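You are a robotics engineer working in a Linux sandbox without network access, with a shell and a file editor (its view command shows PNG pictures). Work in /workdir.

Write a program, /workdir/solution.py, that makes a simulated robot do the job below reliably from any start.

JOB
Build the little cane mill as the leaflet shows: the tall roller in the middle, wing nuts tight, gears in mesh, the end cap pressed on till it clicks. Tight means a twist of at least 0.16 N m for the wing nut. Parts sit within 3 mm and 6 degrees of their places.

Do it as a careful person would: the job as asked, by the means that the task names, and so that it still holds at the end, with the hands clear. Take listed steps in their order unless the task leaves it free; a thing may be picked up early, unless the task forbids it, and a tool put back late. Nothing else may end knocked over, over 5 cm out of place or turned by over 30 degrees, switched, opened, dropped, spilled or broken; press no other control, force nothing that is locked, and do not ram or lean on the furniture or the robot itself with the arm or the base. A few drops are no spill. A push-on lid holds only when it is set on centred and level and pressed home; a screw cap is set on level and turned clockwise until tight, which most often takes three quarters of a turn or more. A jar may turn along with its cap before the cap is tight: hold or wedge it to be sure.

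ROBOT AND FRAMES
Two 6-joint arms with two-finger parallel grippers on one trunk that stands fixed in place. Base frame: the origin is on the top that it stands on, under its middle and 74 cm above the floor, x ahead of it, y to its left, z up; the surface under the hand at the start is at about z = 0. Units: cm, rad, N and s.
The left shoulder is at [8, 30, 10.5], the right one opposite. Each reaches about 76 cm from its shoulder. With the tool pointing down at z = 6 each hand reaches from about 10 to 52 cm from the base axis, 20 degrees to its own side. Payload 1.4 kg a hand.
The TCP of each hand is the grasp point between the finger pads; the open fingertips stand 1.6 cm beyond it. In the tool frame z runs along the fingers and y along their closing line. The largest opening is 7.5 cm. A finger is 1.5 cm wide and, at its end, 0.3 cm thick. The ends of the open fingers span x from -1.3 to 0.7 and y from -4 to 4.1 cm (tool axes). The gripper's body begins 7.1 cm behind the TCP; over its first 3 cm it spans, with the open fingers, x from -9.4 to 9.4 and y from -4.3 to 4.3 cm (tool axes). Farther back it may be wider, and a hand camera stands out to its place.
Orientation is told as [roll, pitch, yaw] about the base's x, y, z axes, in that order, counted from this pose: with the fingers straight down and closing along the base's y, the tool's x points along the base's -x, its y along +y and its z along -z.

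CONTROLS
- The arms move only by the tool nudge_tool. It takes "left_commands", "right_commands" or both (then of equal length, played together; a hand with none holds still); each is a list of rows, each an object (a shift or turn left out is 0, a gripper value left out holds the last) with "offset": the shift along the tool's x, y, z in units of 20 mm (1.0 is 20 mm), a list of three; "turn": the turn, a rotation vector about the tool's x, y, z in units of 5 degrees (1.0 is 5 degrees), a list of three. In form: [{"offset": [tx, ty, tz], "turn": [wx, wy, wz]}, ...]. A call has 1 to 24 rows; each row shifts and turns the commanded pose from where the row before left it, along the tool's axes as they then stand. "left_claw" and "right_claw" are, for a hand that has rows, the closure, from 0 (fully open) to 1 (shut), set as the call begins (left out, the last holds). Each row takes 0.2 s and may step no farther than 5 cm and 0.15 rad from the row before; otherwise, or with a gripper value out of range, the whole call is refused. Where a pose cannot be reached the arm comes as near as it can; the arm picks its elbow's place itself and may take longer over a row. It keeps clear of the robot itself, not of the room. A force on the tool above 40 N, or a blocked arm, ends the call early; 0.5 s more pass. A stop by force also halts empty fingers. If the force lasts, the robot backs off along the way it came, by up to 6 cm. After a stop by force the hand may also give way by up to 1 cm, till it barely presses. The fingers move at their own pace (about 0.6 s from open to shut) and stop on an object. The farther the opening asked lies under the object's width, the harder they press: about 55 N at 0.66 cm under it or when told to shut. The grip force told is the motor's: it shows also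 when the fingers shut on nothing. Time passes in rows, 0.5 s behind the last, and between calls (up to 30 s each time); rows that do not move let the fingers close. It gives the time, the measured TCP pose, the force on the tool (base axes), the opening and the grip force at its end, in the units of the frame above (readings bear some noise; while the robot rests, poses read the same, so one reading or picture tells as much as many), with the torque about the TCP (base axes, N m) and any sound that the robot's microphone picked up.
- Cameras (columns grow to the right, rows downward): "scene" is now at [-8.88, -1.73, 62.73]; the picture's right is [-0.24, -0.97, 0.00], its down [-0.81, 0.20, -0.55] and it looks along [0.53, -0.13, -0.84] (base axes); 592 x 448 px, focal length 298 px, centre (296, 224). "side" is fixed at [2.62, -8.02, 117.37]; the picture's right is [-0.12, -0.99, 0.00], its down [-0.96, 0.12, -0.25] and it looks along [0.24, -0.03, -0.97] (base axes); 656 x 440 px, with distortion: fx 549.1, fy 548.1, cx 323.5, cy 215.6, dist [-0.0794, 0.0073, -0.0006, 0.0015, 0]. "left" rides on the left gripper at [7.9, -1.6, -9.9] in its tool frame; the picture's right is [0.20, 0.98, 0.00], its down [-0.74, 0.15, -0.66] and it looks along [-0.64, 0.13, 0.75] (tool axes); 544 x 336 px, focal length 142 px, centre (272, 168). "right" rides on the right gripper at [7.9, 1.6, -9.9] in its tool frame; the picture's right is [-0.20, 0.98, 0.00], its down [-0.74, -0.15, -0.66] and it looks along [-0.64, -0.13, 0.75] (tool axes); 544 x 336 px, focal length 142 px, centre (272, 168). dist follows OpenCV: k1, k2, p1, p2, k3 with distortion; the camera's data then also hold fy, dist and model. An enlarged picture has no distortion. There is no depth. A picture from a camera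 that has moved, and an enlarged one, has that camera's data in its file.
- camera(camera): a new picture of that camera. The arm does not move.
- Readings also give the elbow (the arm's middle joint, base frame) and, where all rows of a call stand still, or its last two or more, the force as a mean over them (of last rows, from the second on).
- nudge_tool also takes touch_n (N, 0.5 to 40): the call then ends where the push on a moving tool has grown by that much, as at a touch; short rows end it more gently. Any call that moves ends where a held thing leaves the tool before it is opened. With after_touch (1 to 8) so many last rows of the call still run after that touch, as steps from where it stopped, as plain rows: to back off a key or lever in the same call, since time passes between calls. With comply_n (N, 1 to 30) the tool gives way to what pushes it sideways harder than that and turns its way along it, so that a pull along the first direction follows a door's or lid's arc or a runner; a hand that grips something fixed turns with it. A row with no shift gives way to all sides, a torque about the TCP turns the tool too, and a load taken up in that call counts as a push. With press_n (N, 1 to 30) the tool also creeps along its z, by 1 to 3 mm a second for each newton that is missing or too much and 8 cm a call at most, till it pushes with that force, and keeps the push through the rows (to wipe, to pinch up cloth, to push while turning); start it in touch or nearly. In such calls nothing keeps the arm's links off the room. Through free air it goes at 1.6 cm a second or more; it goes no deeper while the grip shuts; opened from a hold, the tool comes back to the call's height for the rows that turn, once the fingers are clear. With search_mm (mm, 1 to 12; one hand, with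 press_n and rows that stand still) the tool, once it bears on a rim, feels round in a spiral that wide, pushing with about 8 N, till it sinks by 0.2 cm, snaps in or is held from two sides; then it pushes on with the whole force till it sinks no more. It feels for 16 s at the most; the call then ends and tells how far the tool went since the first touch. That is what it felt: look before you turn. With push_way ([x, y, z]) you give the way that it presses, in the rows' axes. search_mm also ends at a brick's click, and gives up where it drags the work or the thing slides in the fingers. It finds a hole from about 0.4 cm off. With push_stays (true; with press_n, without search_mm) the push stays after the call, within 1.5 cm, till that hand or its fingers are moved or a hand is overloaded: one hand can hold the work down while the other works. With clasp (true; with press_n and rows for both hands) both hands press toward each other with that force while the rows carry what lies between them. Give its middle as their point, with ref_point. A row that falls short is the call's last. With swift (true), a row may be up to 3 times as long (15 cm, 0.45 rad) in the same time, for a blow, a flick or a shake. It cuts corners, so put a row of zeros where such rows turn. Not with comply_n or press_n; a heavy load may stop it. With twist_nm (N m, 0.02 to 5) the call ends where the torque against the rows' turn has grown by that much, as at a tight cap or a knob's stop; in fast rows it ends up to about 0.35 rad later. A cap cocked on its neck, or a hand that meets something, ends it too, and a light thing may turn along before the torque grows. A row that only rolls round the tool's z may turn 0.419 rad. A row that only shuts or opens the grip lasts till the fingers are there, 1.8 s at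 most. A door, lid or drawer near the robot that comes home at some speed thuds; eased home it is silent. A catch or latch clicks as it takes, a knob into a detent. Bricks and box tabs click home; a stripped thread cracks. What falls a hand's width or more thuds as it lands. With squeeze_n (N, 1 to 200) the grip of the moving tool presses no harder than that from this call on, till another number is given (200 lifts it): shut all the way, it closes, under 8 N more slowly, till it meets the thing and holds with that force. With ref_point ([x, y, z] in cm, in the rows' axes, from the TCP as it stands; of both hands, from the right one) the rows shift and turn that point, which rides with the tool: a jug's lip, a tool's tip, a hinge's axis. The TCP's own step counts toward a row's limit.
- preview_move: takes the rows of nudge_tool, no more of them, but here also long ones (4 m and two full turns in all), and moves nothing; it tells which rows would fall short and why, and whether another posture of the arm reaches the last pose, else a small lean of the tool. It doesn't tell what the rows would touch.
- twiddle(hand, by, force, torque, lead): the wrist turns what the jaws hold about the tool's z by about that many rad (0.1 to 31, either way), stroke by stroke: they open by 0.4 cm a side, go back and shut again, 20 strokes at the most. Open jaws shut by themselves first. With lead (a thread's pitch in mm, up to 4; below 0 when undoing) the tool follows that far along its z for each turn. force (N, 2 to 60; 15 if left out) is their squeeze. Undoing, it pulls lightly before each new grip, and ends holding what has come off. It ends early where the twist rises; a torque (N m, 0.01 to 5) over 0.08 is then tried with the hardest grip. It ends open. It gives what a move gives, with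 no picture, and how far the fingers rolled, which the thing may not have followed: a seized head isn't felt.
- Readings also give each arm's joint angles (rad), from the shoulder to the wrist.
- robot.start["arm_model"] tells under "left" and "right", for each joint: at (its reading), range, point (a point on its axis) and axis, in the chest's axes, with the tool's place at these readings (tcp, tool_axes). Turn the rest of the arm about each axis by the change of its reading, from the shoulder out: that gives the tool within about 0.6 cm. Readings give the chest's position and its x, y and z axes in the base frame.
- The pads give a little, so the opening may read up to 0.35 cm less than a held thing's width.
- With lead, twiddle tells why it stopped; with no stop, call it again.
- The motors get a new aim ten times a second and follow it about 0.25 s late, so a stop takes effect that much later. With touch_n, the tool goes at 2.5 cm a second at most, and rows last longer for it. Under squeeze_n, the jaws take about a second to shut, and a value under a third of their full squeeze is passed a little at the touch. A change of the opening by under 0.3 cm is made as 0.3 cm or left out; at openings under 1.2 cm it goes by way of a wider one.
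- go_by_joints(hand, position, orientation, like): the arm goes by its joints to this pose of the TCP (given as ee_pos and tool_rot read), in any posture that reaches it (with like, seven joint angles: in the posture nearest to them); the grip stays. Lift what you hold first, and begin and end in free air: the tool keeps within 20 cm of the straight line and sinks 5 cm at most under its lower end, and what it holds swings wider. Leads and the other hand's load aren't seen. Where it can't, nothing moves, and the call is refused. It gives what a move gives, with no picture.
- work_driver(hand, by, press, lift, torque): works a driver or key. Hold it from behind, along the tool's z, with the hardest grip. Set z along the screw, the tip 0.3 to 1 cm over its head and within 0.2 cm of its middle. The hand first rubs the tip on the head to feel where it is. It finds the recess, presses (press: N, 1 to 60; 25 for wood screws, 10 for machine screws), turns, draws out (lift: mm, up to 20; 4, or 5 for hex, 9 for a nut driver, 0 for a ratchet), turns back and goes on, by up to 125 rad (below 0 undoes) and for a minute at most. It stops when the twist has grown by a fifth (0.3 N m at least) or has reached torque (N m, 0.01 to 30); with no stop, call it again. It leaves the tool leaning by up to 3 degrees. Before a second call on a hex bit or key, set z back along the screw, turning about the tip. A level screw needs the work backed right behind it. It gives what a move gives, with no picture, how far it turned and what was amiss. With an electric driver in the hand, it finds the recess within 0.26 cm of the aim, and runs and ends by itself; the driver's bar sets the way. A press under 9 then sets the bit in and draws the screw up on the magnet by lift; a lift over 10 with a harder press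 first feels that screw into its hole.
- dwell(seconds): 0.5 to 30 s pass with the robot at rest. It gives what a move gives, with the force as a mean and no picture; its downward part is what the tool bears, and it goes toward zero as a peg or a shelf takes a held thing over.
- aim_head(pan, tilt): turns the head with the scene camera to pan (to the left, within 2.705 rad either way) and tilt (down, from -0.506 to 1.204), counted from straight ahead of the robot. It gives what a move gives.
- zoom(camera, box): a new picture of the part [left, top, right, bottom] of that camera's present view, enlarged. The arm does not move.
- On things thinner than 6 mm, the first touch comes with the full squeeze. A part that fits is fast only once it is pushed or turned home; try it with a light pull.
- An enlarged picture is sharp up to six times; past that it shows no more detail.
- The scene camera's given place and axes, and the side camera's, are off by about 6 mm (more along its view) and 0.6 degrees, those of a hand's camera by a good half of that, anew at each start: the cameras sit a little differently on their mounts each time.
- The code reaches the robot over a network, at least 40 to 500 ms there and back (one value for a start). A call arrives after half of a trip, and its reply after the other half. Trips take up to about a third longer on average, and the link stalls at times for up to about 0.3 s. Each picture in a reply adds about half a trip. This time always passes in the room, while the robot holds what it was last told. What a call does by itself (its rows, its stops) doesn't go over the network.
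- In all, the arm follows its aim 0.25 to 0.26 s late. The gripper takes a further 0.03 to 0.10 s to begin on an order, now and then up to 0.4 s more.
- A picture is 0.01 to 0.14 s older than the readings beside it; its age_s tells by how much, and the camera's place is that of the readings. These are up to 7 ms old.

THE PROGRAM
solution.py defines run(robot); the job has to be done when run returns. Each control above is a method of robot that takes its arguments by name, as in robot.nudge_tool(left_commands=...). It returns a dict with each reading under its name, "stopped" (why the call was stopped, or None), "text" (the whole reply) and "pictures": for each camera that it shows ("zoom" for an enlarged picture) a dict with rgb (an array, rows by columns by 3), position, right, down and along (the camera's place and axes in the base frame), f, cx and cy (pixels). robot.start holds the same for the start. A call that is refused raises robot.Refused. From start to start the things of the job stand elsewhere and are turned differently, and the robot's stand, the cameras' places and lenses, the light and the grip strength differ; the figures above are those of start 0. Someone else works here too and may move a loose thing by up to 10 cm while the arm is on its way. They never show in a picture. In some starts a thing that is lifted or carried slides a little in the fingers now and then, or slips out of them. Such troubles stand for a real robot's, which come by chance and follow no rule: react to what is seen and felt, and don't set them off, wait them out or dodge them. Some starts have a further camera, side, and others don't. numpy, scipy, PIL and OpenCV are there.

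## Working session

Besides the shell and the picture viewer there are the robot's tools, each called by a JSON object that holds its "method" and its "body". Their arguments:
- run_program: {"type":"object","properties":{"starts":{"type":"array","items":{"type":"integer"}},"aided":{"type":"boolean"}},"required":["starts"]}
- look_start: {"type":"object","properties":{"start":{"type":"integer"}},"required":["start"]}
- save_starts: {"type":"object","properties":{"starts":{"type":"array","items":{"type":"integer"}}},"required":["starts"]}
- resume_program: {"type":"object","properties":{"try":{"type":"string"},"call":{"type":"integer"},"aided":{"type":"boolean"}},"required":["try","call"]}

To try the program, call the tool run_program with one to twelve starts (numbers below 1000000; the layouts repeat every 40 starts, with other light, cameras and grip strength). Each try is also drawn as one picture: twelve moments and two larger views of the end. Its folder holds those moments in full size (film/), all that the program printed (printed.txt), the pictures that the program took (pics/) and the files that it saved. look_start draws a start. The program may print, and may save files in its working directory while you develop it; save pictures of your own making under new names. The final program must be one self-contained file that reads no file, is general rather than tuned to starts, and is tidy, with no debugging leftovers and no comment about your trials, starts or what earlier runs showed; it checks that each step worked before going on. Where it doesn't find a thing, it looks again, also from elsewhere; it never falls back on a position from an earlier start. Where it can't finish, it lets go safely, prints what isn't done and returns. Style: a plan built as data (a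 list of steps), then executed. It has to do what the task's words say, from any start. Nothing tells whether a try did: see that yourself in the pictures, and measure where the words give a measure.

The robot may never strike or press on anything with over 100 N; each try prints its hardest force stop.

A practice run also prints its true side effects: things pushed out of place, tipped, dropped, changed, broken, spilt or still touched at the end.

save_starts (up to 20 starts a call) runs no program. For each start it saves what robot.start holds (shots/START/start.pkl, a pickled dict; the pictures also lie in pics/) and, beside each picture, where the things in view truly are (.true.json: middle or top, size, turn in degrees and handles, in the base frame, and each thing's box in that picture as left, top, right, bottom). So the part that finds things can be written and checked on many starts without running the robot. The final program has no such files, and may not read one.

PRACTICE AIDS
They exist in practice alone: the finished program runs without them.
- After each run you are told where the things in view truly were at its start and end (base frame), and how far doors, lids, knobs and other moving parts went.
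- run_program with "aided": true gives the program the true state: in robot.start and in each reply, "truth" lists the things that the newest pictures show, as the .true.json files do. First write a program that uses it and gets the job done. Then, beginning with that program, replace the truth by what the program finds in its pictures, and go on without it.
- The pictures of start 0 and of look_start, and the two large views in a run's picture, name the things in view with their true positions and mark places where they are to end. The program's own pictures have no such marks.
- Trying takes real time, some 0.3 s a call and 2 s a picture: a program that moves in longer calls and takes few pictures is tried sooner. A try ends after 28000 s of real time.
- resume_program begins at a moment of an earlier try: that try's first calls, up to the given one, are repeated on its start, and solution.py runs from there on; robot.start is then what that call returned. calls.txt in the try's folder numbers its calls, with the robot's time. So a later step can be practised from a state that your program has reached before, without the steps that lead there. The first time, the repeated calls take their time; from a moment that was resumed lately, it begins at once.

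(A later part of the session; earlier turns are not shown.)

```bash
cd /workdir && cat src/g_eyes.py
```

```text
# ---------------------------------------------------------------- telling the parts in pictures

HUES = {"red": (-16, 10), "bronze": (12, 41), "yellow": (43, 85)}


def ramp(x, zero, one):
    return np.clip((x - zero) / (one - zero), 0, 1)


def grey_of(rgb):
    """The colour that grey things have in a picture."""
    pixels = rgb[::3, ::3, :3].reshape(-1, 3).astype(np.float32)
    dull = pixels[np.ptp(pixels, axis=1) < 0.4 * pixels.max(1)]
    return np.maximum(np.median(dull if len(dull) else pixels, 0), 20)


def colour_share(view, colour):
    """How much each pixel looks like that colour, from 0 to 1."""
    balanced = cv2.GaussianBlur(view.rgb.astype(np.float32), (0, 0), 0.8) / view.grey
    hue, vividness, light = cv2.split(cv2.cvtColor(balanced.astype(np.float32), cv2.COLOR_RGB2HSV))
    if colour == "black":
        return ramp(light, 0.8, 0.5) * ramp(vividness * light, 0.25, 0.15)
    hue, (low, high) = (hue + 60) % 360 - 60, HUES[colour]
    return ramp(vividness, 0.3, 0.5) * ramp(light, 0.08, 0.2) * ramp(hue, low - 4, low + 4) * ramp(hue, high + 4, high - 4)


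def edge_field(view, blur, known):
    """At each pixel, twice the angle of the edge there, as a vector as long as the edge is clear."""
    image = view.level(max(0.7, 0.4 * blur))
    gx, gy = (cv2.Sobel(image, cv2.CV_32F, dx, 1 - dx, scale=max(1.0, 0.4 * blur) / 8) for dx in (1, 0))
    xx, yy, xy = (cv2.transform(product, np.ones((1, 3))) for product in (gx * gx, gy * gy, gx * gy))
    power = xx + yy + (0.9 + 0.014 * image[..., 0]) ** 2
    field = np.dstack([xx - yy, 2 * xy]) * (~silhouette(view, known + view.covers, 2) / power)[..., None]
    return cv2.GaussianBlur(field, (0, 0), blur)


def silhouette(view, solids, grow=0):
    mask = np.zeros(view.rgb.shape[:2], np.uint8)
    for shape, T in solids:
        M = inv(view.C) @ T
        for hull in shape.hulls:
            seen = apply(M, hull)
            if seen[:, 2].max() > 1:
                corners = np.clip(view.pixels(seen), -9000, 9000).round().astype(np.int32)
                cv2.fillConvexPoly(mask, cv2.convexHull(corners), 1)
    return (cv2.dilate(mask, np.ones((2 * grow + 1,) * 2, np.uint8)) if grow else mask) > 0


def sample(image, uv):
    return cv2.remap(image.astype(np.float32, copy=False), uv.astype(np.float32), None, cv2.INTER_LINEAR)


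def match(view, field, shape, T, offsets):
    """How well a shape's edges agree with an edge field at T moved by each offset, and their length."""
    sighting = Sighting(view, shape, [T], most=90, pitch=0.25 * view.scale(T[:3, 3]))
    _, uv, normals, _ = sighting.trace(False)
    if len(uv) < 8:
        return np.zeros(len(offsets)), 0.0
    middle = apply(T, shape.centre)
    uv, shifts = uv.astype(np.float32), (view.project(middle + offsets) - view.project(middle)).astype(np.float32)
    got = cv2.remap(field, shifts[:, :1] + uv[:, 0], shifts[:, 1:] + uv[:, 1], cv2.INTER_NEAREST)
    twice = np.column_stack([normals[:, 0] ** 2 - normals[:, 1] ** 2, 2 * normals[:, 0] * normals[:, 1]])
    return got.reshape(len(offsets), -1) @ twice.ravel().astype(np.float32) / len(uv), sighting.length


def orientations(kind):
    """The ways in which a part may lie, in steps that shift its ends by a few mm."""
    step = min(0.5 / kind.shape.radius, 25 * DEG)

    def steps(span, size):
        return np.linspace(0, span, max(1, round(span / size)), endpoint=False)

    rolls = steps(2 * math.pi / kind.turns, min(step, 10 * DEG if kind is GEAR else 1)) if kind.turns < 24 else [0.0]
    return [rot(Z * azimuth) @ rot(Y * tilt * DEG) @ rot(Z * (roll - azimuth)) for tilt in kind.tilts
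            for azimuth in steps(2 * math.pi * (tilt % 180 > 0), step / max(math.sin(tilt * DEG), 0.3))
            for roll in (rolls[:3] if kind is GEAR else rolls)]


def guesses(kind, views, point, reach, known, count=5):
    """The poses near a point at which a part's edges best agree with the views."""
    fields = [edge_field(view, 0.09 * view.scale(point), known) for view in views]
    line = np.arange(-reach, reach + 0.01, 0.1 + 0.03 * reach)
    grid = np.stack(np.meshgrid(line, line), -1).reshape(-1, 2)
    grid = grid[np.linalg.norm(grid, axis=1) <= reach]
    grids = [grid @ view.C[:3, :2].T for view in views]
    found = []
    for R in orientations(kind):
        T = resting(kind, R, point)
        middle, merit = apply(T, kind.middle), 0.0
        A, b = np.diag([0.001, 0.001, 0.03]), np.zeros(3)
        sights = []
        for view, field, offsets in zip(views, fields, grids):
            agreement, length = match(view, field, kind.pattern, T, offsets)
            if agreement.max() > 0.12:
                best = offsets[agreement.argmax()]
                ray = unit(middle + best - view.C[:3, 3])
                across = np.eye(3) - np.outer(ray, ray)
                A, b = A + across, b + across @ best
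                merit += (agreement.max() - 0.12) * length
                sights.append((across, best, length))
        shift = np.linalg.solve(A, b)
        merit -= sum(0.1 * length * min(np.linalg.norm(across @ (shift - best)) / 0.3, 2) ** 2
                     for across, best, length in sights)
        found.append((merit, shifted(T, shift)))
    kept = []
    for _, T in sorted(found, key=lambda pair: -pair[0]):
        if len(kept) < count and all(unlikeness(kind, T, other) > 0.4 for other in kept):
            kept.append(T)
    return kept


def unlikeness(kind, A, B):
    """By how much (cm) two poses of a part differ in the room that they take."""
    return float(kind.shape.distance(apply(inv(A) @ B, kind.skin)).max())


def evidence(kind, fit, T, others):
    """How much of the pictures a fitted part explains."""
    total = sum((support - 0.22) * s.length for support, s in zip(fit.support, fit.sightings))
    if kind.colour in HUES or kind.colour == "black":
        for view in (s.view for s in fit.sightings):
            inside = silhouette(view, [(kind.shape, T)]) & ~silhouette(view, others + view.covers)
            total += 1.5 * (colour_share(view, kind.colour)[inside] - 0.4).sum() / view.scale(T[:3, 3]) ** 2
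    return total


def fit_part(kind, views, T, covers, shift=0.25, turn=None, scales=(1.0, 0.3, 0.0)):
    turn = min(8.0, 20.0 / kind.shape.radius) if turn is None else turn
    unknown = Unknown(T, shift, turn, about=apply(T, kind.middle))
    cameras = {view: [Unknown(view.C, 0.2, 0.001)] for view in views if view.camera in ARM_BASE and len(views) > 1}
    sightings = [Sighting(view, kind.shape, [unknown], cameras.get(view), covers, 300) for view in views]
    fit = Fit(sightings, sum(cameras.values(), [unknown]))
    return fit.run(scales), unknown.T


def identify(world, kinds, views, point, reach):
    """The part near a point that best explains the views, with the fit's score and the evidence for it."""
    covers, known, tried = world.covers(), world.solids(fixtures=False), []
    for kind in kinds:
        for T in guesses(kind, views, point, reach, known):
            fit, T = fit_part(kind, views, T, covers)
            skin = apply(T, kind.skin)
            amiss = max(-world.distance(skin, known).min(), world.distance(skin, world.solids()).min())
            tried.append((evidence(kind, fit, T, covers) - 15 * max(amiss - 0.4, 0), fit.score, Part(kind, T)))
    return max(tried, key=lambda entry: entry[0])


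# ---------------------------------------------------------------- the cameras

AREA = (-28.0, 36.0, -56.0, 58.0)
SEARCHES = [[BRIDGE, CRANK], [BUSH, NUT], [CAP], [KING_ROLLER, SIDE_ROLLER], [GEAR], [SPACER]]


class Eyes:
    def __init__(self, link, world):
        self.link, self.world, self.lenses = link, world, link.robot.start["pictures"]
        self.fixes = {camera: np.eye(4) for camera in self.lenses if camera not in world.arms}
        self.greys = {}

    def place(self, camera):
        if camera in self.fixes:
            return self.fixes[camera] @ camera_pose(self.lenses[camera])
        return self.world.arms[camera].camera_at(self.world.arms[camera].q)

    def shoot(self, camera, point, height):
        """An enlarged picture that spans about so many cm from top to bottom round a point."""
        lens, C = self.lenses[camera], self.place(camera)
        size, seen = np.array(lens["rgb"].shape[1::-1]), apply(inv(C), point)
        depth = max(seen[2], 1.0)
        flat = seen[:2] / depth
        k1, k2 = lens["dist"][:2] if lens.get("dist") is not None else (0.0, 0.0)
        middle = lens["f"] * flat * (1 + k1 * (flat @ flat) + k2 * (flat @ flat) ** 2) + (lens["cx"], lens["cy"])
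        half = size / 2 * np.clip(height * lens["f"] / depth / size[1], 1 / 6, 0.98)
        middle = np.clip(middle, half, size - half)
        picture = self.link.call("zoom", camera=camera, box=[*(middle - half), *(middle + half)])["pictures"]["zoom"]
        if camera not in self.greys or height > 30:
            self.greys[camera] = grey_of(picture["rgb"])
        covers = [cover for arm in self.world.arms.values() for cover in arm.covers(camera != arm.side)]
        return View(picture, C, camera, covers, self.greys[camera])

    def shoot_fixed(self, point, height):
        return [self.shoot(camera, point, height) for camera in self.fixes]

    def find_mill(self):
        """Set the world frame on the mill's foot, and put the fixed cameras right by it."""
        view = self.shoot("scene", np.array([33.0, -10.0, 2.0]), 90.0)
        xy = np.stack(np.meshgrid(np.arange(10, 62, 0.25), np.arange(-55, 45, 0.25), indexing="ij"), -1)
        red = sample(colour_share(view, "red"), view.project(np.dstack([xy, 0 * xy[..., 0] + 2.7]))) > 0.5
        red = cv2.morphologyEx(ndimage.binary_fill_holes(red).astype(np.uint8), cv2.MORPH_OPEN, np.ones((26, 26), np.uint8))
        labels, count = ndimage.label(red)
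        if not count:
            raise Trouble("the mill's foot is not in sight")
        patch = xy[labels == 1 + np.bincount(labels[red > 0] - 1).argmax()]
        long_way = np.linalg.eigh(np.cov(patch.T))[1][:, 1]
        guess = pose([*patch.mean(0), -TABLE], rot(Z * wrap(heading(long_way) - math.pi / 2, math.pi)))
        for camera in list(self.fixes):
            tiles = [self.shoot(camera, apply(guess, (4, y, 2)), 47.0) for y in (36, -35, 0)]
            mill, (score, _) = max(((T, (fit.score, fit)) for T, fit in (self._fit_mill(tiles, guess, k) for k in (1, 1.7))),
                                   key=lambda entry: entry[1][0])
            self.fixes[camera] = inv(mill)
            if score < 0.28:
                del self.fixes[camera]
        if not self.fixes:
            raise Trouble("the mill's foot can't be made out")
        mills = [inv(fix) for fix in self.fixes.values()]
        mill = pose(np.mean([T[:3, 3] for T in mills], 0), rot(Z * np.mean([heading(T[:3, 0]) for T in mills])))
        mill[2, 3] = -TABLE
        self.world.set_stand(inv(mill))

    @staticmethod
    def _fit_mill(tiles, guess, spread):
        mill = Unknown(guess, 1.0 * spread, [0.8, 0.8, 1.5 * spread])
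        sightings = [Sighting(view, shape, [mill], most=400) for view in tiles for shape in (FOOT_SHAPE, BOARD_SHAPE)]
        fit = Fit(sightings, [mill]).run((1.0, 0.5, 0.2, 0.05, 0.0))
        return mill.T, fit

    def check_mill(self, spread=0.3):
        """See whether the foot has shifted on the board."""
        world = self.world
        mill = Unknown(world.mill, [spread, spread, 0.01], [0.01, 0.01, 4 * spread])
        covers = world.solids(fixtures=False)
        fit = Fit([Sighting(view, FOOT_SHAPE, [mill], covers=covers) for view in self.shoot_fixed(world.mill[:3, 3] + 3 * Z, 26.0)],
                  [mill]).run((1.0, 0.5, 0.2, 0.0, 0.0))
        far, turn = gap(mill.T, world.mill)
        say("mill %.2f" % fit.score, fit.counts, mill.T[:3, 3], "%.2f" % (heading(mill.T[:3, 0]) / DEG))  # DEV
        if fit.score > 0.3 and sum(fit.counts) > 150 and far + 10 * turn > 0.2:
            world.move_mill(mill.T)

    def find_turn(self, part, shape, period):
        """See how a seated part is turned, by a shape on it that repeats after so many degrees."""
        views, covers = self.shoot_fixed(apply(part.seat, shape.centre), 8.0), self.world.covers([part])
        tried = []
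        for turn in range(-period // 2, period // 2, period // 6):
            place = Unknown(part.seat @ spin(turn * DEG), [0.1, 0.1, 0.04], [0.01, 0.01, period / 15])
            cameras = [Unknown(view.C, 0.05, 0.001) for view in views]
            fit = Fit([Sighting(view, shape, [place], [camera], covers, pitch=1.0) for view, camera in zip(views, cameras)],
                      [place] + cameras).run((1.0, 0.3, 0.0, 0.0))
            tried.append((fit.score, rotvec(inv(part.seat) @ place.T)[2], fit))
        score, turn, fit = max(tried, key=lambda entry: entry[0])
        part.T = part.seat = part.seat @ spin(turn)
        say("turn", part.kind.name, ["%.0f:%.2f" % (t[1] / DEG, t[0]) for t in tried], "-> %.1f" % (wrap(heading(part.T[:3, 0]), 60 * DEG) / DEG), fit.counts)  # DEV
        show("turn", fit)  # DEV
        return heading((inv(self.world.mill) @ part.T)[:3, 0])

    def check_parts(self):
        """Look again at the loose parts, and forget those that aren't where they were."""
        for part in self.world.loose():
            views = self.shoot_fixed(part.middle, 2 * part.kind.shape.radius + 6)
            fit, T = fit_part(part.kind, views, part.T, self.world.covers([part]), 0.15, 2.0)
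            say("   still", part.kind.name, "%.2f" % fit.score, fit.counts, apply(T, part.kind.middle) - part.middle)  # DEV
            if sum(fit.counts) > 60 and fit.score < 0.3:
                self.world.lose(part)

    def tiles(self):
        return [view for x in (-10.0, 14.0) for y in (37, -35, 1) for view in self.shoot_fixed(np.array([x, y, 2.0]), 48.0)]

    def find_bystanders(self, tiles):
        """The leaflet and the cloth, which the arms keep clear of."""
        views = self.shoot_fixed(np.array([28.0, 0.0, 10.0]), 50.0)
        fits = []
        for x in (21.0, 24.0):
            stand = Unknown(pose((x, 0, TABLE)), [2.0, 3.0, 0.05], [0.1, 0.1, 4.0])
            fit = Fit([Sighting(view, LEAFLET_SHAPE, [stand]) for view in views], [stand]).run((1.0, 0.5, 0.2, 0.05, 0.0))
            fits.append((fit.score, stand.T))
        score, T = max(fits, key=lambda pair: pair[0])
        self.world.bystanders.append((LEAFLET_SHAPE, T))
        xy = area_grid(0.5, 10.0)
        yellow = self._cue(tiles, lambda view: colour_share(view, "yellow"), xy, 2.5, [])
        labels, count = ndimage.label(ndimage.binary_opening(yellow > 0.4, iterations=3))
        for patch in (xy[labels == label] for label in range(1, count + 1)):
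            if len(patch) > 150:
                centre = cv2.minEnclosingCircle(patch.astype(np.float32))[0]
                self.world.bystanders.append((heap_shape(0.5 + 0.5 * math.sqrt(len(patch) / math.pi)), pose((*centre, TABLE))))
        return score

    def _cue(self, views, paint, xy, height, known):
        """What the views' paint shows at that height over each place, leaving out what is known."""
        pts = np.dstack([xy, ground(xy) + height])
        total, weight = 0.0, 1e-6
        for view in views:
            uv = view.project(pts)
            seen = view.inside(uv) & (sample(silhouette(view, view.covers, 12), uv) < 0.5)
            total = total + seen * sample(paint(view) * ~silhouette(view, known, 2), uv)
            weight = weight + seen
        return total / weight

    def _template_cue(self, views, kind, xy):
        """For each place, how well the best of a few poses of a part agrees with the views, and its height."""
        known = self.world.solids(fixtures=False) + [(FOOT_SHAPE, self.world.mill), (RIM_SHAPE, np.eye(4))]
        fields = [edge_field(view, 0.16 * view.scale(np.zeros(3)), known)
                  * ~silhouette(view, view.covers, 25)[..., None] for view in views]
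        best, heights = np.zeros(xy.shape[:2]), np.zeros(xy.shape[:2])
        turns = [np.eye(3)] + [rot(Z * azimuth * DEG) @ rot(Y * 90 * DEG) for azimuth in range(0, 180, 20)]
        for i, j in itertools.product(range(0, xy.shape[0], 40), range(0, xy.shape[1], 40)):
            patch, cells = xy[i:i + 40, j:j + 40], np.s_[i:i + 40, j:j + 40]
            centre = np.array([*patch.mean((0, 1)), 0.0])
            offsets = np.dstack([patch, ground(patch)]).reshape(-1, 3) - centre
            pairs = nearest_views(views, fields, centre)
            for R in turns if pairs else ():
                height = -((kind.skin - kind.middle) @ R[2]).min()
                T = pose(centre + Z * height - R @ kind.middle, R)
                each = np.array([match(view, field, kind.pattern, T, offsets)[0] for view, field in pairs])
                got = (each.mean(0) + each.max(0)).reshape(patch.shape[:2]) / 2
                heights[cells] = np.where(got > best[cells], height, heights[cells])
                best[cells] = np.maximum(got, best[cells])
        return best, heights

    def candidates(self, views, kind):
        """Points where the views seem to show such a part that isn't known yet, the likeliest first."""
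        xy, height = area_grid(0.3), 1.2
        if kind.colour in ("steel", "grey"):
            cue, height = self._template_cue(views, kind, xy)
            least = 0.15
        else:
            in_tray = kind.colour != "red" and any(part.kind.colour == kind.colour for part in self.world.lost)
            known = [solid for solid in self.world.solids() if not in_tray or solid[0] is not FOOT_SHAPE] + [(RIM_SHAPE, np.eye(4))]
            blur, least = {"red": (4.0, 0.04), "black": (1.3, 0.4)}.get(kind.colour, (0.7, 0.06))
            cue = self._cue(views, lambda view: colour_share(view, kind.colour), xy, height, known)
            cue = ndimage.gaussian_filter(cue, blur / 0.3)
        peaks = (cue == ndimage.maximum_filter(cue, 11)) & (cue > least)
        pts = np.dstack([xy, ground(xy) + height])[peaks][np.argsort(-cue[peaks])]
        return pts[self.world.distance(pts, self.world.solids()) > 0.4]

    def name_part(self, kinds, close_up, point):
        """Look for a missing part at a point. If one is clearly there, it is known from now on; if a hint of one, it is a lead."""
        size = max(kind.shape.radius for kind in kinds)
        worth, score, part = identify(self.world, self.world.missing(kinds), close_up(point, 2 * size + 6), point, 1.2 + 0.25 * size)
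        say("  ", point, part.kind.name, "score %.2f worth %.1f" % (score, worth), part.middle, "%.0f" % (part.tilt / DEG))  # DEV
        if score > 0.36 and worth > 9:
            self.world.parts.append(part)
            return True
        if score > 0.26 and worth > 4:
            self.world.leads.append((worth, part))
        return False

    def sort_rollers(self):
        """Of the loose rollers, the one that shows the most of a long shaft is the tall one."""
        world, readings = self.world, []
        rollers = world.loose(KING_ROLLER) + world.loose(SIDE_ROLLER)
        for roller in rollers if world.loose(KING_ROLLER) and len(rollers) == 3 else ():
            views, covers = self.shoot_fixed(apply(roller.T, 7 * Z), 24.0), world.covers([roller])
            ends = [roller.T, roller.T @ pose(10.5 * Z, rot(X * math.pi))][:1 + (roller.tilt > 45 * DEG)]
            best = {}
            for kind in (KING_ROLLER, SIDE_ROLLER):
                fits = [fit_part(kind, views, T, covers, 0.15, 2.0) for T in ends]
                best[kind] = max(((evidence(kind, fit, T, covers), T) for fit, T in fits), key=lambda pair: pair[0])
            readings.append((best[KING_ROLLER][0] - best[SIDE_ROLLER][0], roller, best))
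        for rank, (_, roller, best) in enumerate(sorted(readings, key=lambda reading: -reading[0])):
            say("sort", roller.kind.name, roller.middle, ["%.1f" % v[0] for v in best.values()])  # DEV
            roller.kind = SIDE_ROLLER if rank else KING_ROLLER
            roller.T = best[roller.kind][1]

    def survey(self, views, close_up):
        """Find the parts that aren't known yet; close_up(point, height) gives views of a point."""
        for kinds in SEARCHES:
            checked, points = [], None
            while self.world.missing(kinds) and len(checked) < 9:
                if points is None:
                    points = list(self.candidates(views, kinds[-1]))
                points = [p for p in points if all(np.linalg.norm(p - q) > 1.5 for q in checked)]
                if not points:
                    break
                checked.append(points[0])
                if self.name_part(kinds, close_up, points[0]):
                    points = None


def area_grid(pitch, margin=0.0):
    x0, x1, y0, y1 = AREA
    return np.stack(np.meshgrid(np.arange(x0, x1 + margin, pitch), np.arange(y0, y1, pitch), indexing="ij"), -1)


def nearest_views(views, fields, point):
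    """For each camera, the view that has the point nearest to its middle, with its field."""
    best = {}
    for view, field in zip(views, fields):
        off = np.abs(view.project(np.array(point)) / view.size - 0.5).max()
        if off < best.get(view.camera, (0.55,))[0]:
            best[view.camera] = (off, view, field)
    return [entry[1:] for entry in best.values()]
```

```bash
cd /workdir && cat src/j_hands.py
```

```text
# ---------------------------------------------------------------- picking up and putting down

CLEAR = 0.33
LOOKOUTS = np.array([(x, y, 0.0) for x in (-14, 14) for y in (-36, -14, 14, 36)])
PARKED = {"left": [(1.9, -0.1, 1.75, 0.95, 0, 0), (1.0, -0.5, 1.2, 1.2, 0, 0)],
          "right": [(-2.35, 0.2, 1.55, 0.9, 0, 0), (-1.2, -0.5, 1.2, 1.2, 0, 0)]}


class Hands:
    """What the arms can do with any part."""

    def __init__(self, robot):
        self.link, self.world = Link(robot), World()
        self.world.arms = {side: Arm(self.link, side) for side in ("left", "right")}
        self.eyes = Eyes(self.link, self.world)

    # ---- getting about

    def clear_the_view(self):
        """Raise both hands from where they start and swing them aside."""
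        for arm in self.world.arms.values():
            T = arm.tool
            outward = unit((T[:3, 3] - ARM_BASE[arm.side]) * (1, 1, 0))
            arm.glide(shifted(turned(T, cross(outward, Z) * 25 * DEG, T[:3, 3]), Z * 10), step=3.0)
            arm.follow([arm.q, np.array(PARKED[arm.side][0])], OPEN)

    def park(self, arm, which=0):
        goal = np.array(PARKED[arm.side][which])
        if abs(arm.q - goal).max() > 0.1:
            arm.follow(self.world.find_path(arm, goal, arm.opening))
            arm.bias = np.eye(4)

    def travel(self, arm, T, opening=None):
        for other in self.world.arms.values():
            if other is not arm and not other.held:
                self.park(other)
        if gap(arm.tool, T)[0] > 8:
            arm.bias = np.eye(4)
        q, room = arm.joints(T)
        if room < 0:
            raise Trouble(f"the {arm.side} arm doesn't reach there")
        path = self.world.find_path(arm, q, opening or arm.opening)
        arm.follow(path, opening, 0.7 if arm.held else 1.0)
        arm.settle(T, 0.25, 1)

    # ---- looking

    def scenery(self, point, without=()):
        """The shapes by which a hand near this point tells where it is."""
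        if abs(point[1]) > HOLDERS[0][1] - 2:
            return [self.world.board]
        return [(FOOT_SHAPE, self.world.mill)] + [(p.detail or p.kind.shape, p.T) for p in self.world.seated() if p not in without]

    def viewpoints(self, arm, point):
        """Postures in which the hand's camera has a point before it, and the room round the arm in each."""
        q = np.random.default_rng(2).uniform([-2.2, -0.6, 0.6, -0.3, -0.8, -1.7], [2.2, 1.3, 2.4, 1.4, 0.8, 1.7], (45000, 6))
        tools = arm.tool_at(q)
        seen = np.linalg.inv(tools @ arm.mount)[:, :3] @ np.r_[point, 1]
        far = np.linalg.norm(seen, axis=1)
        good = (far > 20) & (far < 36) & (abs(seen[:, 0]) < 0.7 * seen[:, 2]) & (tools[:, 2, 2] < -0.45)
        q = q[good & (seen[:, 1] < -0.05 * seen[:, 2]) & (seen[:, 1] > -0.75 * seen[:, 2])][:600]
        return q, self.world.arm_clearance(arm, q, OPEN, reach=9.0) if len(q) else np.zeros(0)

    def look_down_on(self, point):
        """Take a hand to where its camera has a steep, clear view of a point. Returns that arm, or None."""
        options = []
        for arm in self.world.arms.values():
            q, gaps = self.viewpoints(arm, point)
            q = q[(gaps > 4) & (arm.tool_at(q)[:, 2, 3] > 17)]
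            for posture, eye in zip(q, arm.camera_at(q)[:, :3, 3]):
                options.append((unit(eye - point)[2] - 0.01 * np.linalg.norm(eye - point), arm, posture))
        if not options:
            return None
        _, arm, posture = max(options, key=lambda option: option[0])
        self.travel(arm, arm.tool_at(posture))
        return arm

    def look_past_arms(self, parkings):
        for which in parkings:
            if self.world.missing():
                for arm in self.world.arms.values():
                    self.park(arm, which)
                self.eyes.survey(self.eyes.tiles(), self.eyes.shoot_fixed)

    def look_closely(self, kinds):
        """Look for the missing parts of these kinds with the hands' cameras: where they may be, then all round."""
        eyes, world = self.eyes, self.world

        def close_up(point, height):
            return [eyes.shoot(arm.side, point, height)] + eyes.shoot_fixed(point, height)

        for lead in world.open_leads(kinds)[:5]:
            arm = self.look_down_on(lead.middle) if world.missing([lead.kind]) else None
            if arm:
                eyes.name_part(next(group for group in SEARCHES if lead.kind in group), close_up, lead.middle)
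        for point in [part.middle * (1, 1, 0) for part in world.lost[-1:]] + list(LOOKOUTS):
            arm = self.look_down_on(point) if world.missing(kinds) else None
            if arm:
                eyes.survey([eyes.shoot(arm.side, point, 38.0)], close_up)
        for lead in world.open_leads(kinds):
            if world.missing([lead.kind]):
                world.parts.append(lead)
        world.leads = []

    def locate_camera(self, arm, view, q, spread):
        wrist, covers = arm.chain(q)[0][4], self.world.solids(fixtures=False)
        camera = Unknown(arm.camera_at(q), spread, 3.3 * spread, about=wrist)
        fit = Fit([Sighting(view, shape, [T], [camera], covers) for shape, T in ((FOOT_SHAPE, self.world.mill), (BOARD_SHAPE, np.eye(4)))],
                  [camera]).hunt((1.0, 0.5, 0.2, 0.05, 0.0, 0.0), round(3 + 6 * spread))
        say("cal", arm.side, np.round(fit.support, 2), fit.counts, camera.T[:3, 3] - camera.guess[:3, 3], "%.2f" % (gap(camera.T, camera.guess)[1] / DEG))  # DEV
        show("cal", fit)  # DEV
        return Sight(view, q, camera.T, wrist, fit.doubt(camera), fit.score * (fit.counts[0] > 150))

    def reconcile(self, arm, sights):
        """Fit each view anew, starting from what the others tell. Returns the sights that agree."""
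        for i, sight in enumerate(sights):
            arm.learn([other for other in sights if other is not sight and other.score > CLEAR])
            sights[i] = max(sight, self.locate_camera(arm, sight.view, sight.q, 0.5), key=lambda one: one.score)
        clear = [sight for sight in sights if sight.score > CLEAR]
        say("misfits", arm.learn(clear))  # DEV
        return [sight for sight, misfit in zip(clear, arm.learn(clear)) if misfit < 2.5]

    def calibrate(self, arm):
        """Look at the mill from several postures, to learn where the hand truly is."""
        q, gaps = self.viewpoints(arm, 3.0 * Z)
        sights, good = [], []
        while len(good) < 6 and len(sights) < 12:
            spread = [1.3, 0.9, 0.7, 0.6, 0.5, 0.5][len(good)]
            choice = q[gaps >= min(3.0 + 4.0 * spread, np.sort(gaps)[-12])]
            novelty = [np.linalg.norm((choice - sight.q) * [2, 1.5, 1.5, 1.5, 1.5, 0.7], axis=1) for sight in sights]
            merit = np.min(novelty, 0) if sights else -np.linalg.norm(choice - np.median(choice, 0), axis=1)
            self.travel(arm, arm.tool_at(choice[merit.argmax()]))
            sights.append(self.locate_camera(arm, self.eyes.shoot(arm.side, 3.0 * Z, 30.0), arm.q, spread))
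            good = [sight for sight in sights if sight.score > CLEAR]
            if len(good) >= 6:
                good = self.reconcile(arm, sights)
            if good:
                arm.learn(good)
        say("errors", arm.errors / ERROR_SIZES)  # DEV
        if len(good) < 4:
            raise Trouble(f"the {arm.side} hand's camera doesn't make out the mill")

    def sight_loose(self, arm, part):
        """Look at a part from over it, and put right both its pose and the hand's. Returns whether it lies as was thought."""
        kind, world = part.kind, self.world
        covers, size = world.covers([part]), 2 * min(kind.shape.radius, 6.5) + 3
        near, far = self.eyes.shoot(arm.side, part.middle, size), self.eyes.shoot_fixed(part.middle, 2 * kind.shape.radius + 4)
        place = Unknown(part.T, 0.15, min(3.0, 10 / kind.shape.radius), about=part.middle)
        tool, cameras = Unknown(arm.tool, 0.3, 0.4), [Unknown(view.C, 0.05, 0.001) for view in far]
        close = Sighting(near, kind.shape, [place], [tool, arm.mount], covers)
        distant = [Sighting(view, kind.shape, [place], [camera], covers) for view, camera in zip(far, cameras)]
        Fit(distant, [place]).run((1.0, 0.2, 0.0))
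        Fit([close], [tool]).hunt((1.3, 0.6, 0.2, 0.0), 4, 0.5)
        fit = Fit([close] + distant, [place, tool] + cameras).run((0.3, 0.1, 0.0, 0.0))
        say("sight", kind.name, np.round(fit.support, 2), fit.counts, "part", place.T[:3, 3] - part.T[:3, 3], "tool", tool.T[:3, 3] - arm.tool[:3, 3])  # DEV
        show("sight", fit)  # DEV
        if fit.score > CLEAR and gap(tool.T, arm.tool)[0] < 1.0:
            part.T = place.T
            arm.seen_at(tool.T)
            return True
        world.lose(part)
        if not self.eyes.name_part([kind], lambda *span: [self.eyes.shoot(arm.side, *span)] + self.eyes.shoot_fixed(*span), part.middle):
            raise Trouble(f"the {kind.name} is no longer where it was")
        world.parts[-1].misses = part.misses + ((arm.side, arm.tool),)
        return False

    def fit_scene(self, arm, views, part, place, at_mill, loose=(), doubt=1.0):
        """Fit a part's place (in the hand if it is held), at the mill also the hand's pose and those of the parts
        that sit loosely there. Returns how well the hand's camera sees the part, and how well it or else the fixed
        cameras see where the hand is."""
        tool, covers = Unknown(arm.tool, 0.25 * doubt, 0.4 * doubt), self.world.covers([part])
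        links, solid = ([tool, place], arm.tool @ place.T) if part is arm.held else ([place], place.T)
        fixed = {view: Unknown(view.C, 0.1 if at_mill else 0.04, 0.001) for view in views if view.camera != arm.side}
        eyes = {view: [fixed[view]] if view in fixed else [tool, arm.mount] for view in views}
        wobbly = [Unknown(p.seat, 0.03, [0.7, 0.7, 2.0]) for p in loose]
        scenery = [(shape, T, T) for shape, T in self.scenery(solid[:3, 3], [part, *loose])]
        scenery += [(p.detail or p.kind.shape, p.T, unknown) for p, unknown in zip(loose, wobbly)]
        around = [Sighting(view, shape, [link], eyes[view], [c for c in covers if c[1] is not T] + [(part.kind.solid, solid)], 300)
                  for view in views for shape, T, link in scenery if at_mill]
        around = [s for s in around if len(s.trace()[1]) > 15]
        itself = [Sighting(view, part.kind.shape, links, eyes[view], covers) for view in views]
        for group, unknown in ((around, tool), (itself, place)):
            if any(s.view not in fixed for s in group):
                Fit([s for s in group if s.view not in fixed], [unknown]).hunt((1.0, 0.4, 0.1, 0.0), 4, 0.4)
        blind = at_mill and sum(len(s.trace()[1]) for s in around if s.view not in fixed) < 120
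        fit = Fit(itself + around, [tool, place, *fixed.values(), *wobbly]).run((0.5, 0.15, 0.0, 0.0)[1 - blind:])
        seen = [fit.score_of([s for s in group if s.view not in fixed]) for group in (itself, around)]
        if blind:
            seen[1] = min(fit.score_of([s for s in group if s.view in fixed]) for group in (itself, around))
        say("held" if part is arm.held else "seen", part.kind.name, np.round(seen, 2), np.round(fit.support[:len(itself)], 2), fit.counts[:len(itself)], "place", (place.T @ pose(part.kind.middle) - place.guess @ pose(part.kind.middle))[:3, 3], rotvec(inv(place.guess) @ place.T) / DEG, "tool", tool.T[:3, 3] - arm.tool[:3, 3], "%.1f" % (gap(tool.T, arm.tool)[1] / DEG))  # DEV
        show("held", fit)  # DEV
        if seen[1] > CLEAR:
            arm.seen_at(tool.T)
            for p, unknown in zip(loose, wobbly):
                p.T = unknown.T
        return seen

    def sight_held(self, arm, at_mill=False, loose=(), doubt=1.0):
        """Look at the held part, to put right how it lies in the hand."""
        self.check_grip(arm)
        part, kind = arm.held, arm.held.kind
        T, size = arm.tool @ arm.in_hand, min(kind.shape.radius, 6.0)
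        end, middle = T[:3, 3], apply(T, kind.middle)
        spans = [(end, 6.0), ((end + middle) / 2, 12 + 2 * size)] if at_mill else [(middle, 2 * size + 3)]
        views = [self.eyes.shoot(arm.side, *span) for span in spans] + self.eyes.shoot_fixed(middle, 2 * kind.shape.radius + 8)
        for wider in (doubt, 2.0, 4.0):
            grip = Unknown(arm.in_hand, 0.15 * wider, 3.0 * wider, about=(0, 0, 0.5))
            seen = self.fit_scene(arm, views, part, grip, at_mill, loose, min(wider, 2.5))
            if min(seen[:1 + at_mill]) > CLEAR:
                arm.in_hand = grip.T
                part.T = arm.tool @ arm.in_hand
                return
        raise Trouble(f"the {kind.name} in the hand can't be made out")

    def sight_seated(self, arm, part, turn=2.0):
        """Look at a part in the mill. Returns its pose as seen, or None."""
        size = part.kind.shape.radius
        views = [self.eyes.shoot(arm.side, part.middle, 2 * min(size, 6.0) + 8)] + self.eyes.shoot_fixed(part.middle, 2 * size + 8)
        for wider in (1.0, 3.0):
            place = Unknown(part.T, 0.12 * wider, [1.5 * wider, 1.5 * wider, turn * wider], about=part.middle)
            if self.fit_scene(arm, views, part, place, True, doubt=min(wider, 2.0))[0] > CLEAR:
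                return place.T
        return None

    # ---- taking and letting go

    def widest(self, arm, T, width, part):
        """How far the fingers can open round a part, with the tool at T."""
        q = arm.joints(np.array([T, T @ pose(-Z * APPROACH / 2)]))[0]
        openings = [min(OPEN, round(width + play, 1)) for play in (1.8, 1.4, 1.0, LEAST_PLAY)]
        gaps = [self.world.arm_clearance(arm, q, opening, [part], reach=0.5).min() for opening in openings]
        return next(opening for opening, room in zip(openings, gaps) if room > min(0.3, gaps[-1] - 0.03))

    def pick_up(self, route):
        """Grip and lift a part. Returns False where the grip has to be chosen anew."""
        arm, part = route.arm, route.part
        part.T = route.start
        opening = self.widest(arm, part.T @ route.grip, route.width, part)
        self.travel(arm, part.T @ route.grip @ pose(-Z * APPROACH), opening)
        if not self.sight_loose(arm, part):
            return False
        T = part.T @ route.grip
        if self.world.arm_clearance(arm, arm.joints(T[None])[0], opening, [part])[0] < -0.12:
            return False
        arm.glide(T @ pose(-Z * 2.5))
        arm.settle(T @ pose(-Z * 2.5), 0.1, 2)
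        reply = arm.glide(T, step=0.6, touch_n=12)
        arm.settle(T, 0.08, 2)
        if part.kind is NUT and abs(part.tilt - 90 * DEG) < 15 * DEG:
            arm.reach(shifted(T, -Z * (self.world.clearance(T[None], hand_balls(arm.side, opening), [])[0] + 0.15)), step=0.3)
        say("at grip", reply["stopped"], (inv(T) @ arm.tool)[:3, 3], "open %.2f/%.2f" % (arm.opening, opening), reply[arm.side + "_ft_force"])  # DEV
        reply = arm.set_opening(0.0)
        say("gripped %.2f of %.2f" % (arm.opening, route.width), reply[arm.side + "_gripper_force"], reply[arm.side + "_ft_force"])  # DEV
        on_corners = part.kind is GEAR and arm.opening > HUB_FLATS + 0.17
        if on_corners or not -0.45 < arm.opening - route.width < 0.25:
            arm.set_opening(opening)
            arm.glide(T @ pose(-Z * APPROACH))
            if on_corners:
                part.T = part.T @ spin(30 * DEG)
                return False
            part.misses += ((arm.side, T),)
            raise Trouble(f"the grip on the {part.kind.name} missed")
        arm.held, arm.in_hand, arm.held_width, part.home = part, inv(route.grip), arm.opening, part.T
        T, arm.sent = arm.tool, arm.read()
        reply = arm.reach(T, shifted(T, Z * 1.0), shifted(T, Z * 3.2), step=0.7)
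        say("lifted", reply[arm.side + "_ft_force"], "%.2f" % arm.opening, arm.tool[:3, 3] - T[:3, 3], (arm.q - arm.joints(shifted(T, Z * 3.2))[0]) / DEG)  # DEV
        arm.settle(shifted(T, Z * 3.2), 0.3, 2)
        self.check_grip(arm)
        return True

    def check_grip(self, arm):
        if arm.opening < arm.held_width - 0.25:
            part, arm.held = arm.held, None
            self.world.lose(part)
            raise Trouble(f"the {part.kind.name} slipped out of the fingers")

    def let_go(self, arm):
        part, T = arm.held, arm.tool
        part.T, arm.held = T @ arm.in_hand, None
        arm.reach(T, step=0.6)
        arm.set_opening(self.widest(arm, T, arm.held_width + 0.15, part))
        say("opened", (inv(T) @ arm.tool)[:3, 3], rotvec(inv(T) @ arm.tool) / DEG)  # DEV
        arm.glide(T @ pose(-Z * APPROACH), step=1.0)

    def move_part(self, arm, T):
        A = arm.tool @ arm.in_hand
        shares = np.linspace(0, 1, 2 + int(gap(A, T)[1] / 0.1))[1:]
        arm.glide(*[blend(A, T, s) @ inv(arm.in_hand) for s in shares], step=0.6)
        arm.settle(T @ inv(arm.in_hand), 0.08, 2)
        arm.held.T = arm.tool @ arm.in_hand

    def line_up(self, arm, seat, entry, aside=0.0, loose=(), aim=None):
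        """Bring the held part straight over a seat, till its end is about to enter. Returns the seat as it was seen."""
        kind = arm.held.kind
        for look in range(6):
            self.sight_held(arm, True, loose, 1.0 if look == 0 else 0.5)
            T, seat = arm.held.T, aim() if aim else seat
            if kind.turns == 24:
                seat = seat @ spin(rotvec(inv(seat) @ T)[2])
            off, allowed = inv(shifted(seat, aside)) @ T, 0.11 + 0.02 * look
            say("  off", off[:3, 3] - Z * entry, rotvec(off) / DEG)  # DEV
            tilt, turn = angle_between(off[:3, 2], Z), abs(rotvec(off)[2])
            true = tilt < min(1.5 * DEG, allowed / kind.shape.half[:2].max()) and turn < (allowed / 12 if kind is BRIDGE else 3 * DEG)
            if math.hypot(*off[:2, 3]) < allowed and true and off[2, 3] < entry + 0.55:
                break
            self.move_part(arm, shifted(seat, aside + Z * (entry + 0.3)))
        return seat

    def height_over(self, arm, seat):
        arm.held.T = arm.tool @ arm.in_hand
        return arm.held.T[2, 3] - seat[2, 3]

    def lower(self, arm, seat, ledges=(), most=12.0, twist=0.0, firm=3.0):
        """Let the held part down till it bears on something with the most force allowed, or lightly on its seat.
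        Returns how far short of the seat it stays."""
        height, force, arm.sent = self.height_over(arm, seat), 0.0, arm.aim(arm.q)
        for _ in range(40):
            stride = 0.15 if force else min([1.2] + [max(height - ledge + 0.35, 0.5) for ledge in ledges if height > ledge - 0.2])
            goal = shifted(seat, Z * max(height - stride, -0.1))
            turns = np.array([1, -1, 0]) * twist * min(4 * force / most, 3) if force and twist and height > 0.3 else (0,)
            reply = arm.reach(*[goal @ spin(turn) @ inv(arm.in_hand) for turn in turns], force=force, step=0.4)
            asked, before, height = height - goal[2, 3] + seat[2, 3], height, self.height_over(arm, seat)
            say("   down %.0f" % force, arm.held.T[:3, 3] - seat[:3, 3], rotvec(arm.held.T @ inv(seat)) / DEG, reply[arm.side + "_ft_force"], extra(reply))  # DEV
            self.check_grip(arm)
            if height < -0.2 or height < 0.25 and force >= firm or force >= most and before - height < 0.1:
                break
            if height < 0.15 or before - height < max(0.55 * asked, 0.1):
                force += 3.0
            elif before - height > 0.3:
                force = 0.0
        return height

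    def put_in(self, arm, seat, ledges, loose=(), aim=None, **how):
        """Line the held part up and lower it into its seat; where it catches, lift it and try a little aside."""
        for attempt in range(6):
            aside = 0.17 * (attempt > 1) * rot(Z * attempt * 2.4) @ X
            seen = self.line_up(arm, seat, ledges[0], aside, loose, aim)
            checkpoint(self, "lined", arm.side, seen, ledges)  # DEV
            if self.lower(arm, shifted(seen, aside), ledges, **how) < 0.3:
                return seen
            arm.reach(shifted(arm.tool, Z * (ledges[0] + 0.8 - self.height_over(arm, seat))), step=0.5)
        raise Trouble(f"the {arm.held.kind.name} doesn't go in")

    def set_down(self, arm, spot, T):
        """Let the held part go at a spot on its way."""
        part = arm.held
        if spot.socket:
            self.put_in(arm, T, (2.0,))
        else:
            self.lower(arm, T, most=3.0)
        self.let_go(arm)
        part.T = spot.rest.T

    def rise(self, arm):
        """Draw the hand and what it holds straight up, out of whatever it is in."""
        for _ in range(8):
            load = self.world.load_of(arm)
            goal = shifted(arm.tool, Z * 1.6)
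            if self.world.arm_clearance(arm, arm.q[None], arm.opening, load=load)[0] > 0.4 or arm.joints(goal)[1] < 0:
                return
            arm.glide(goal, step=0.6)
```

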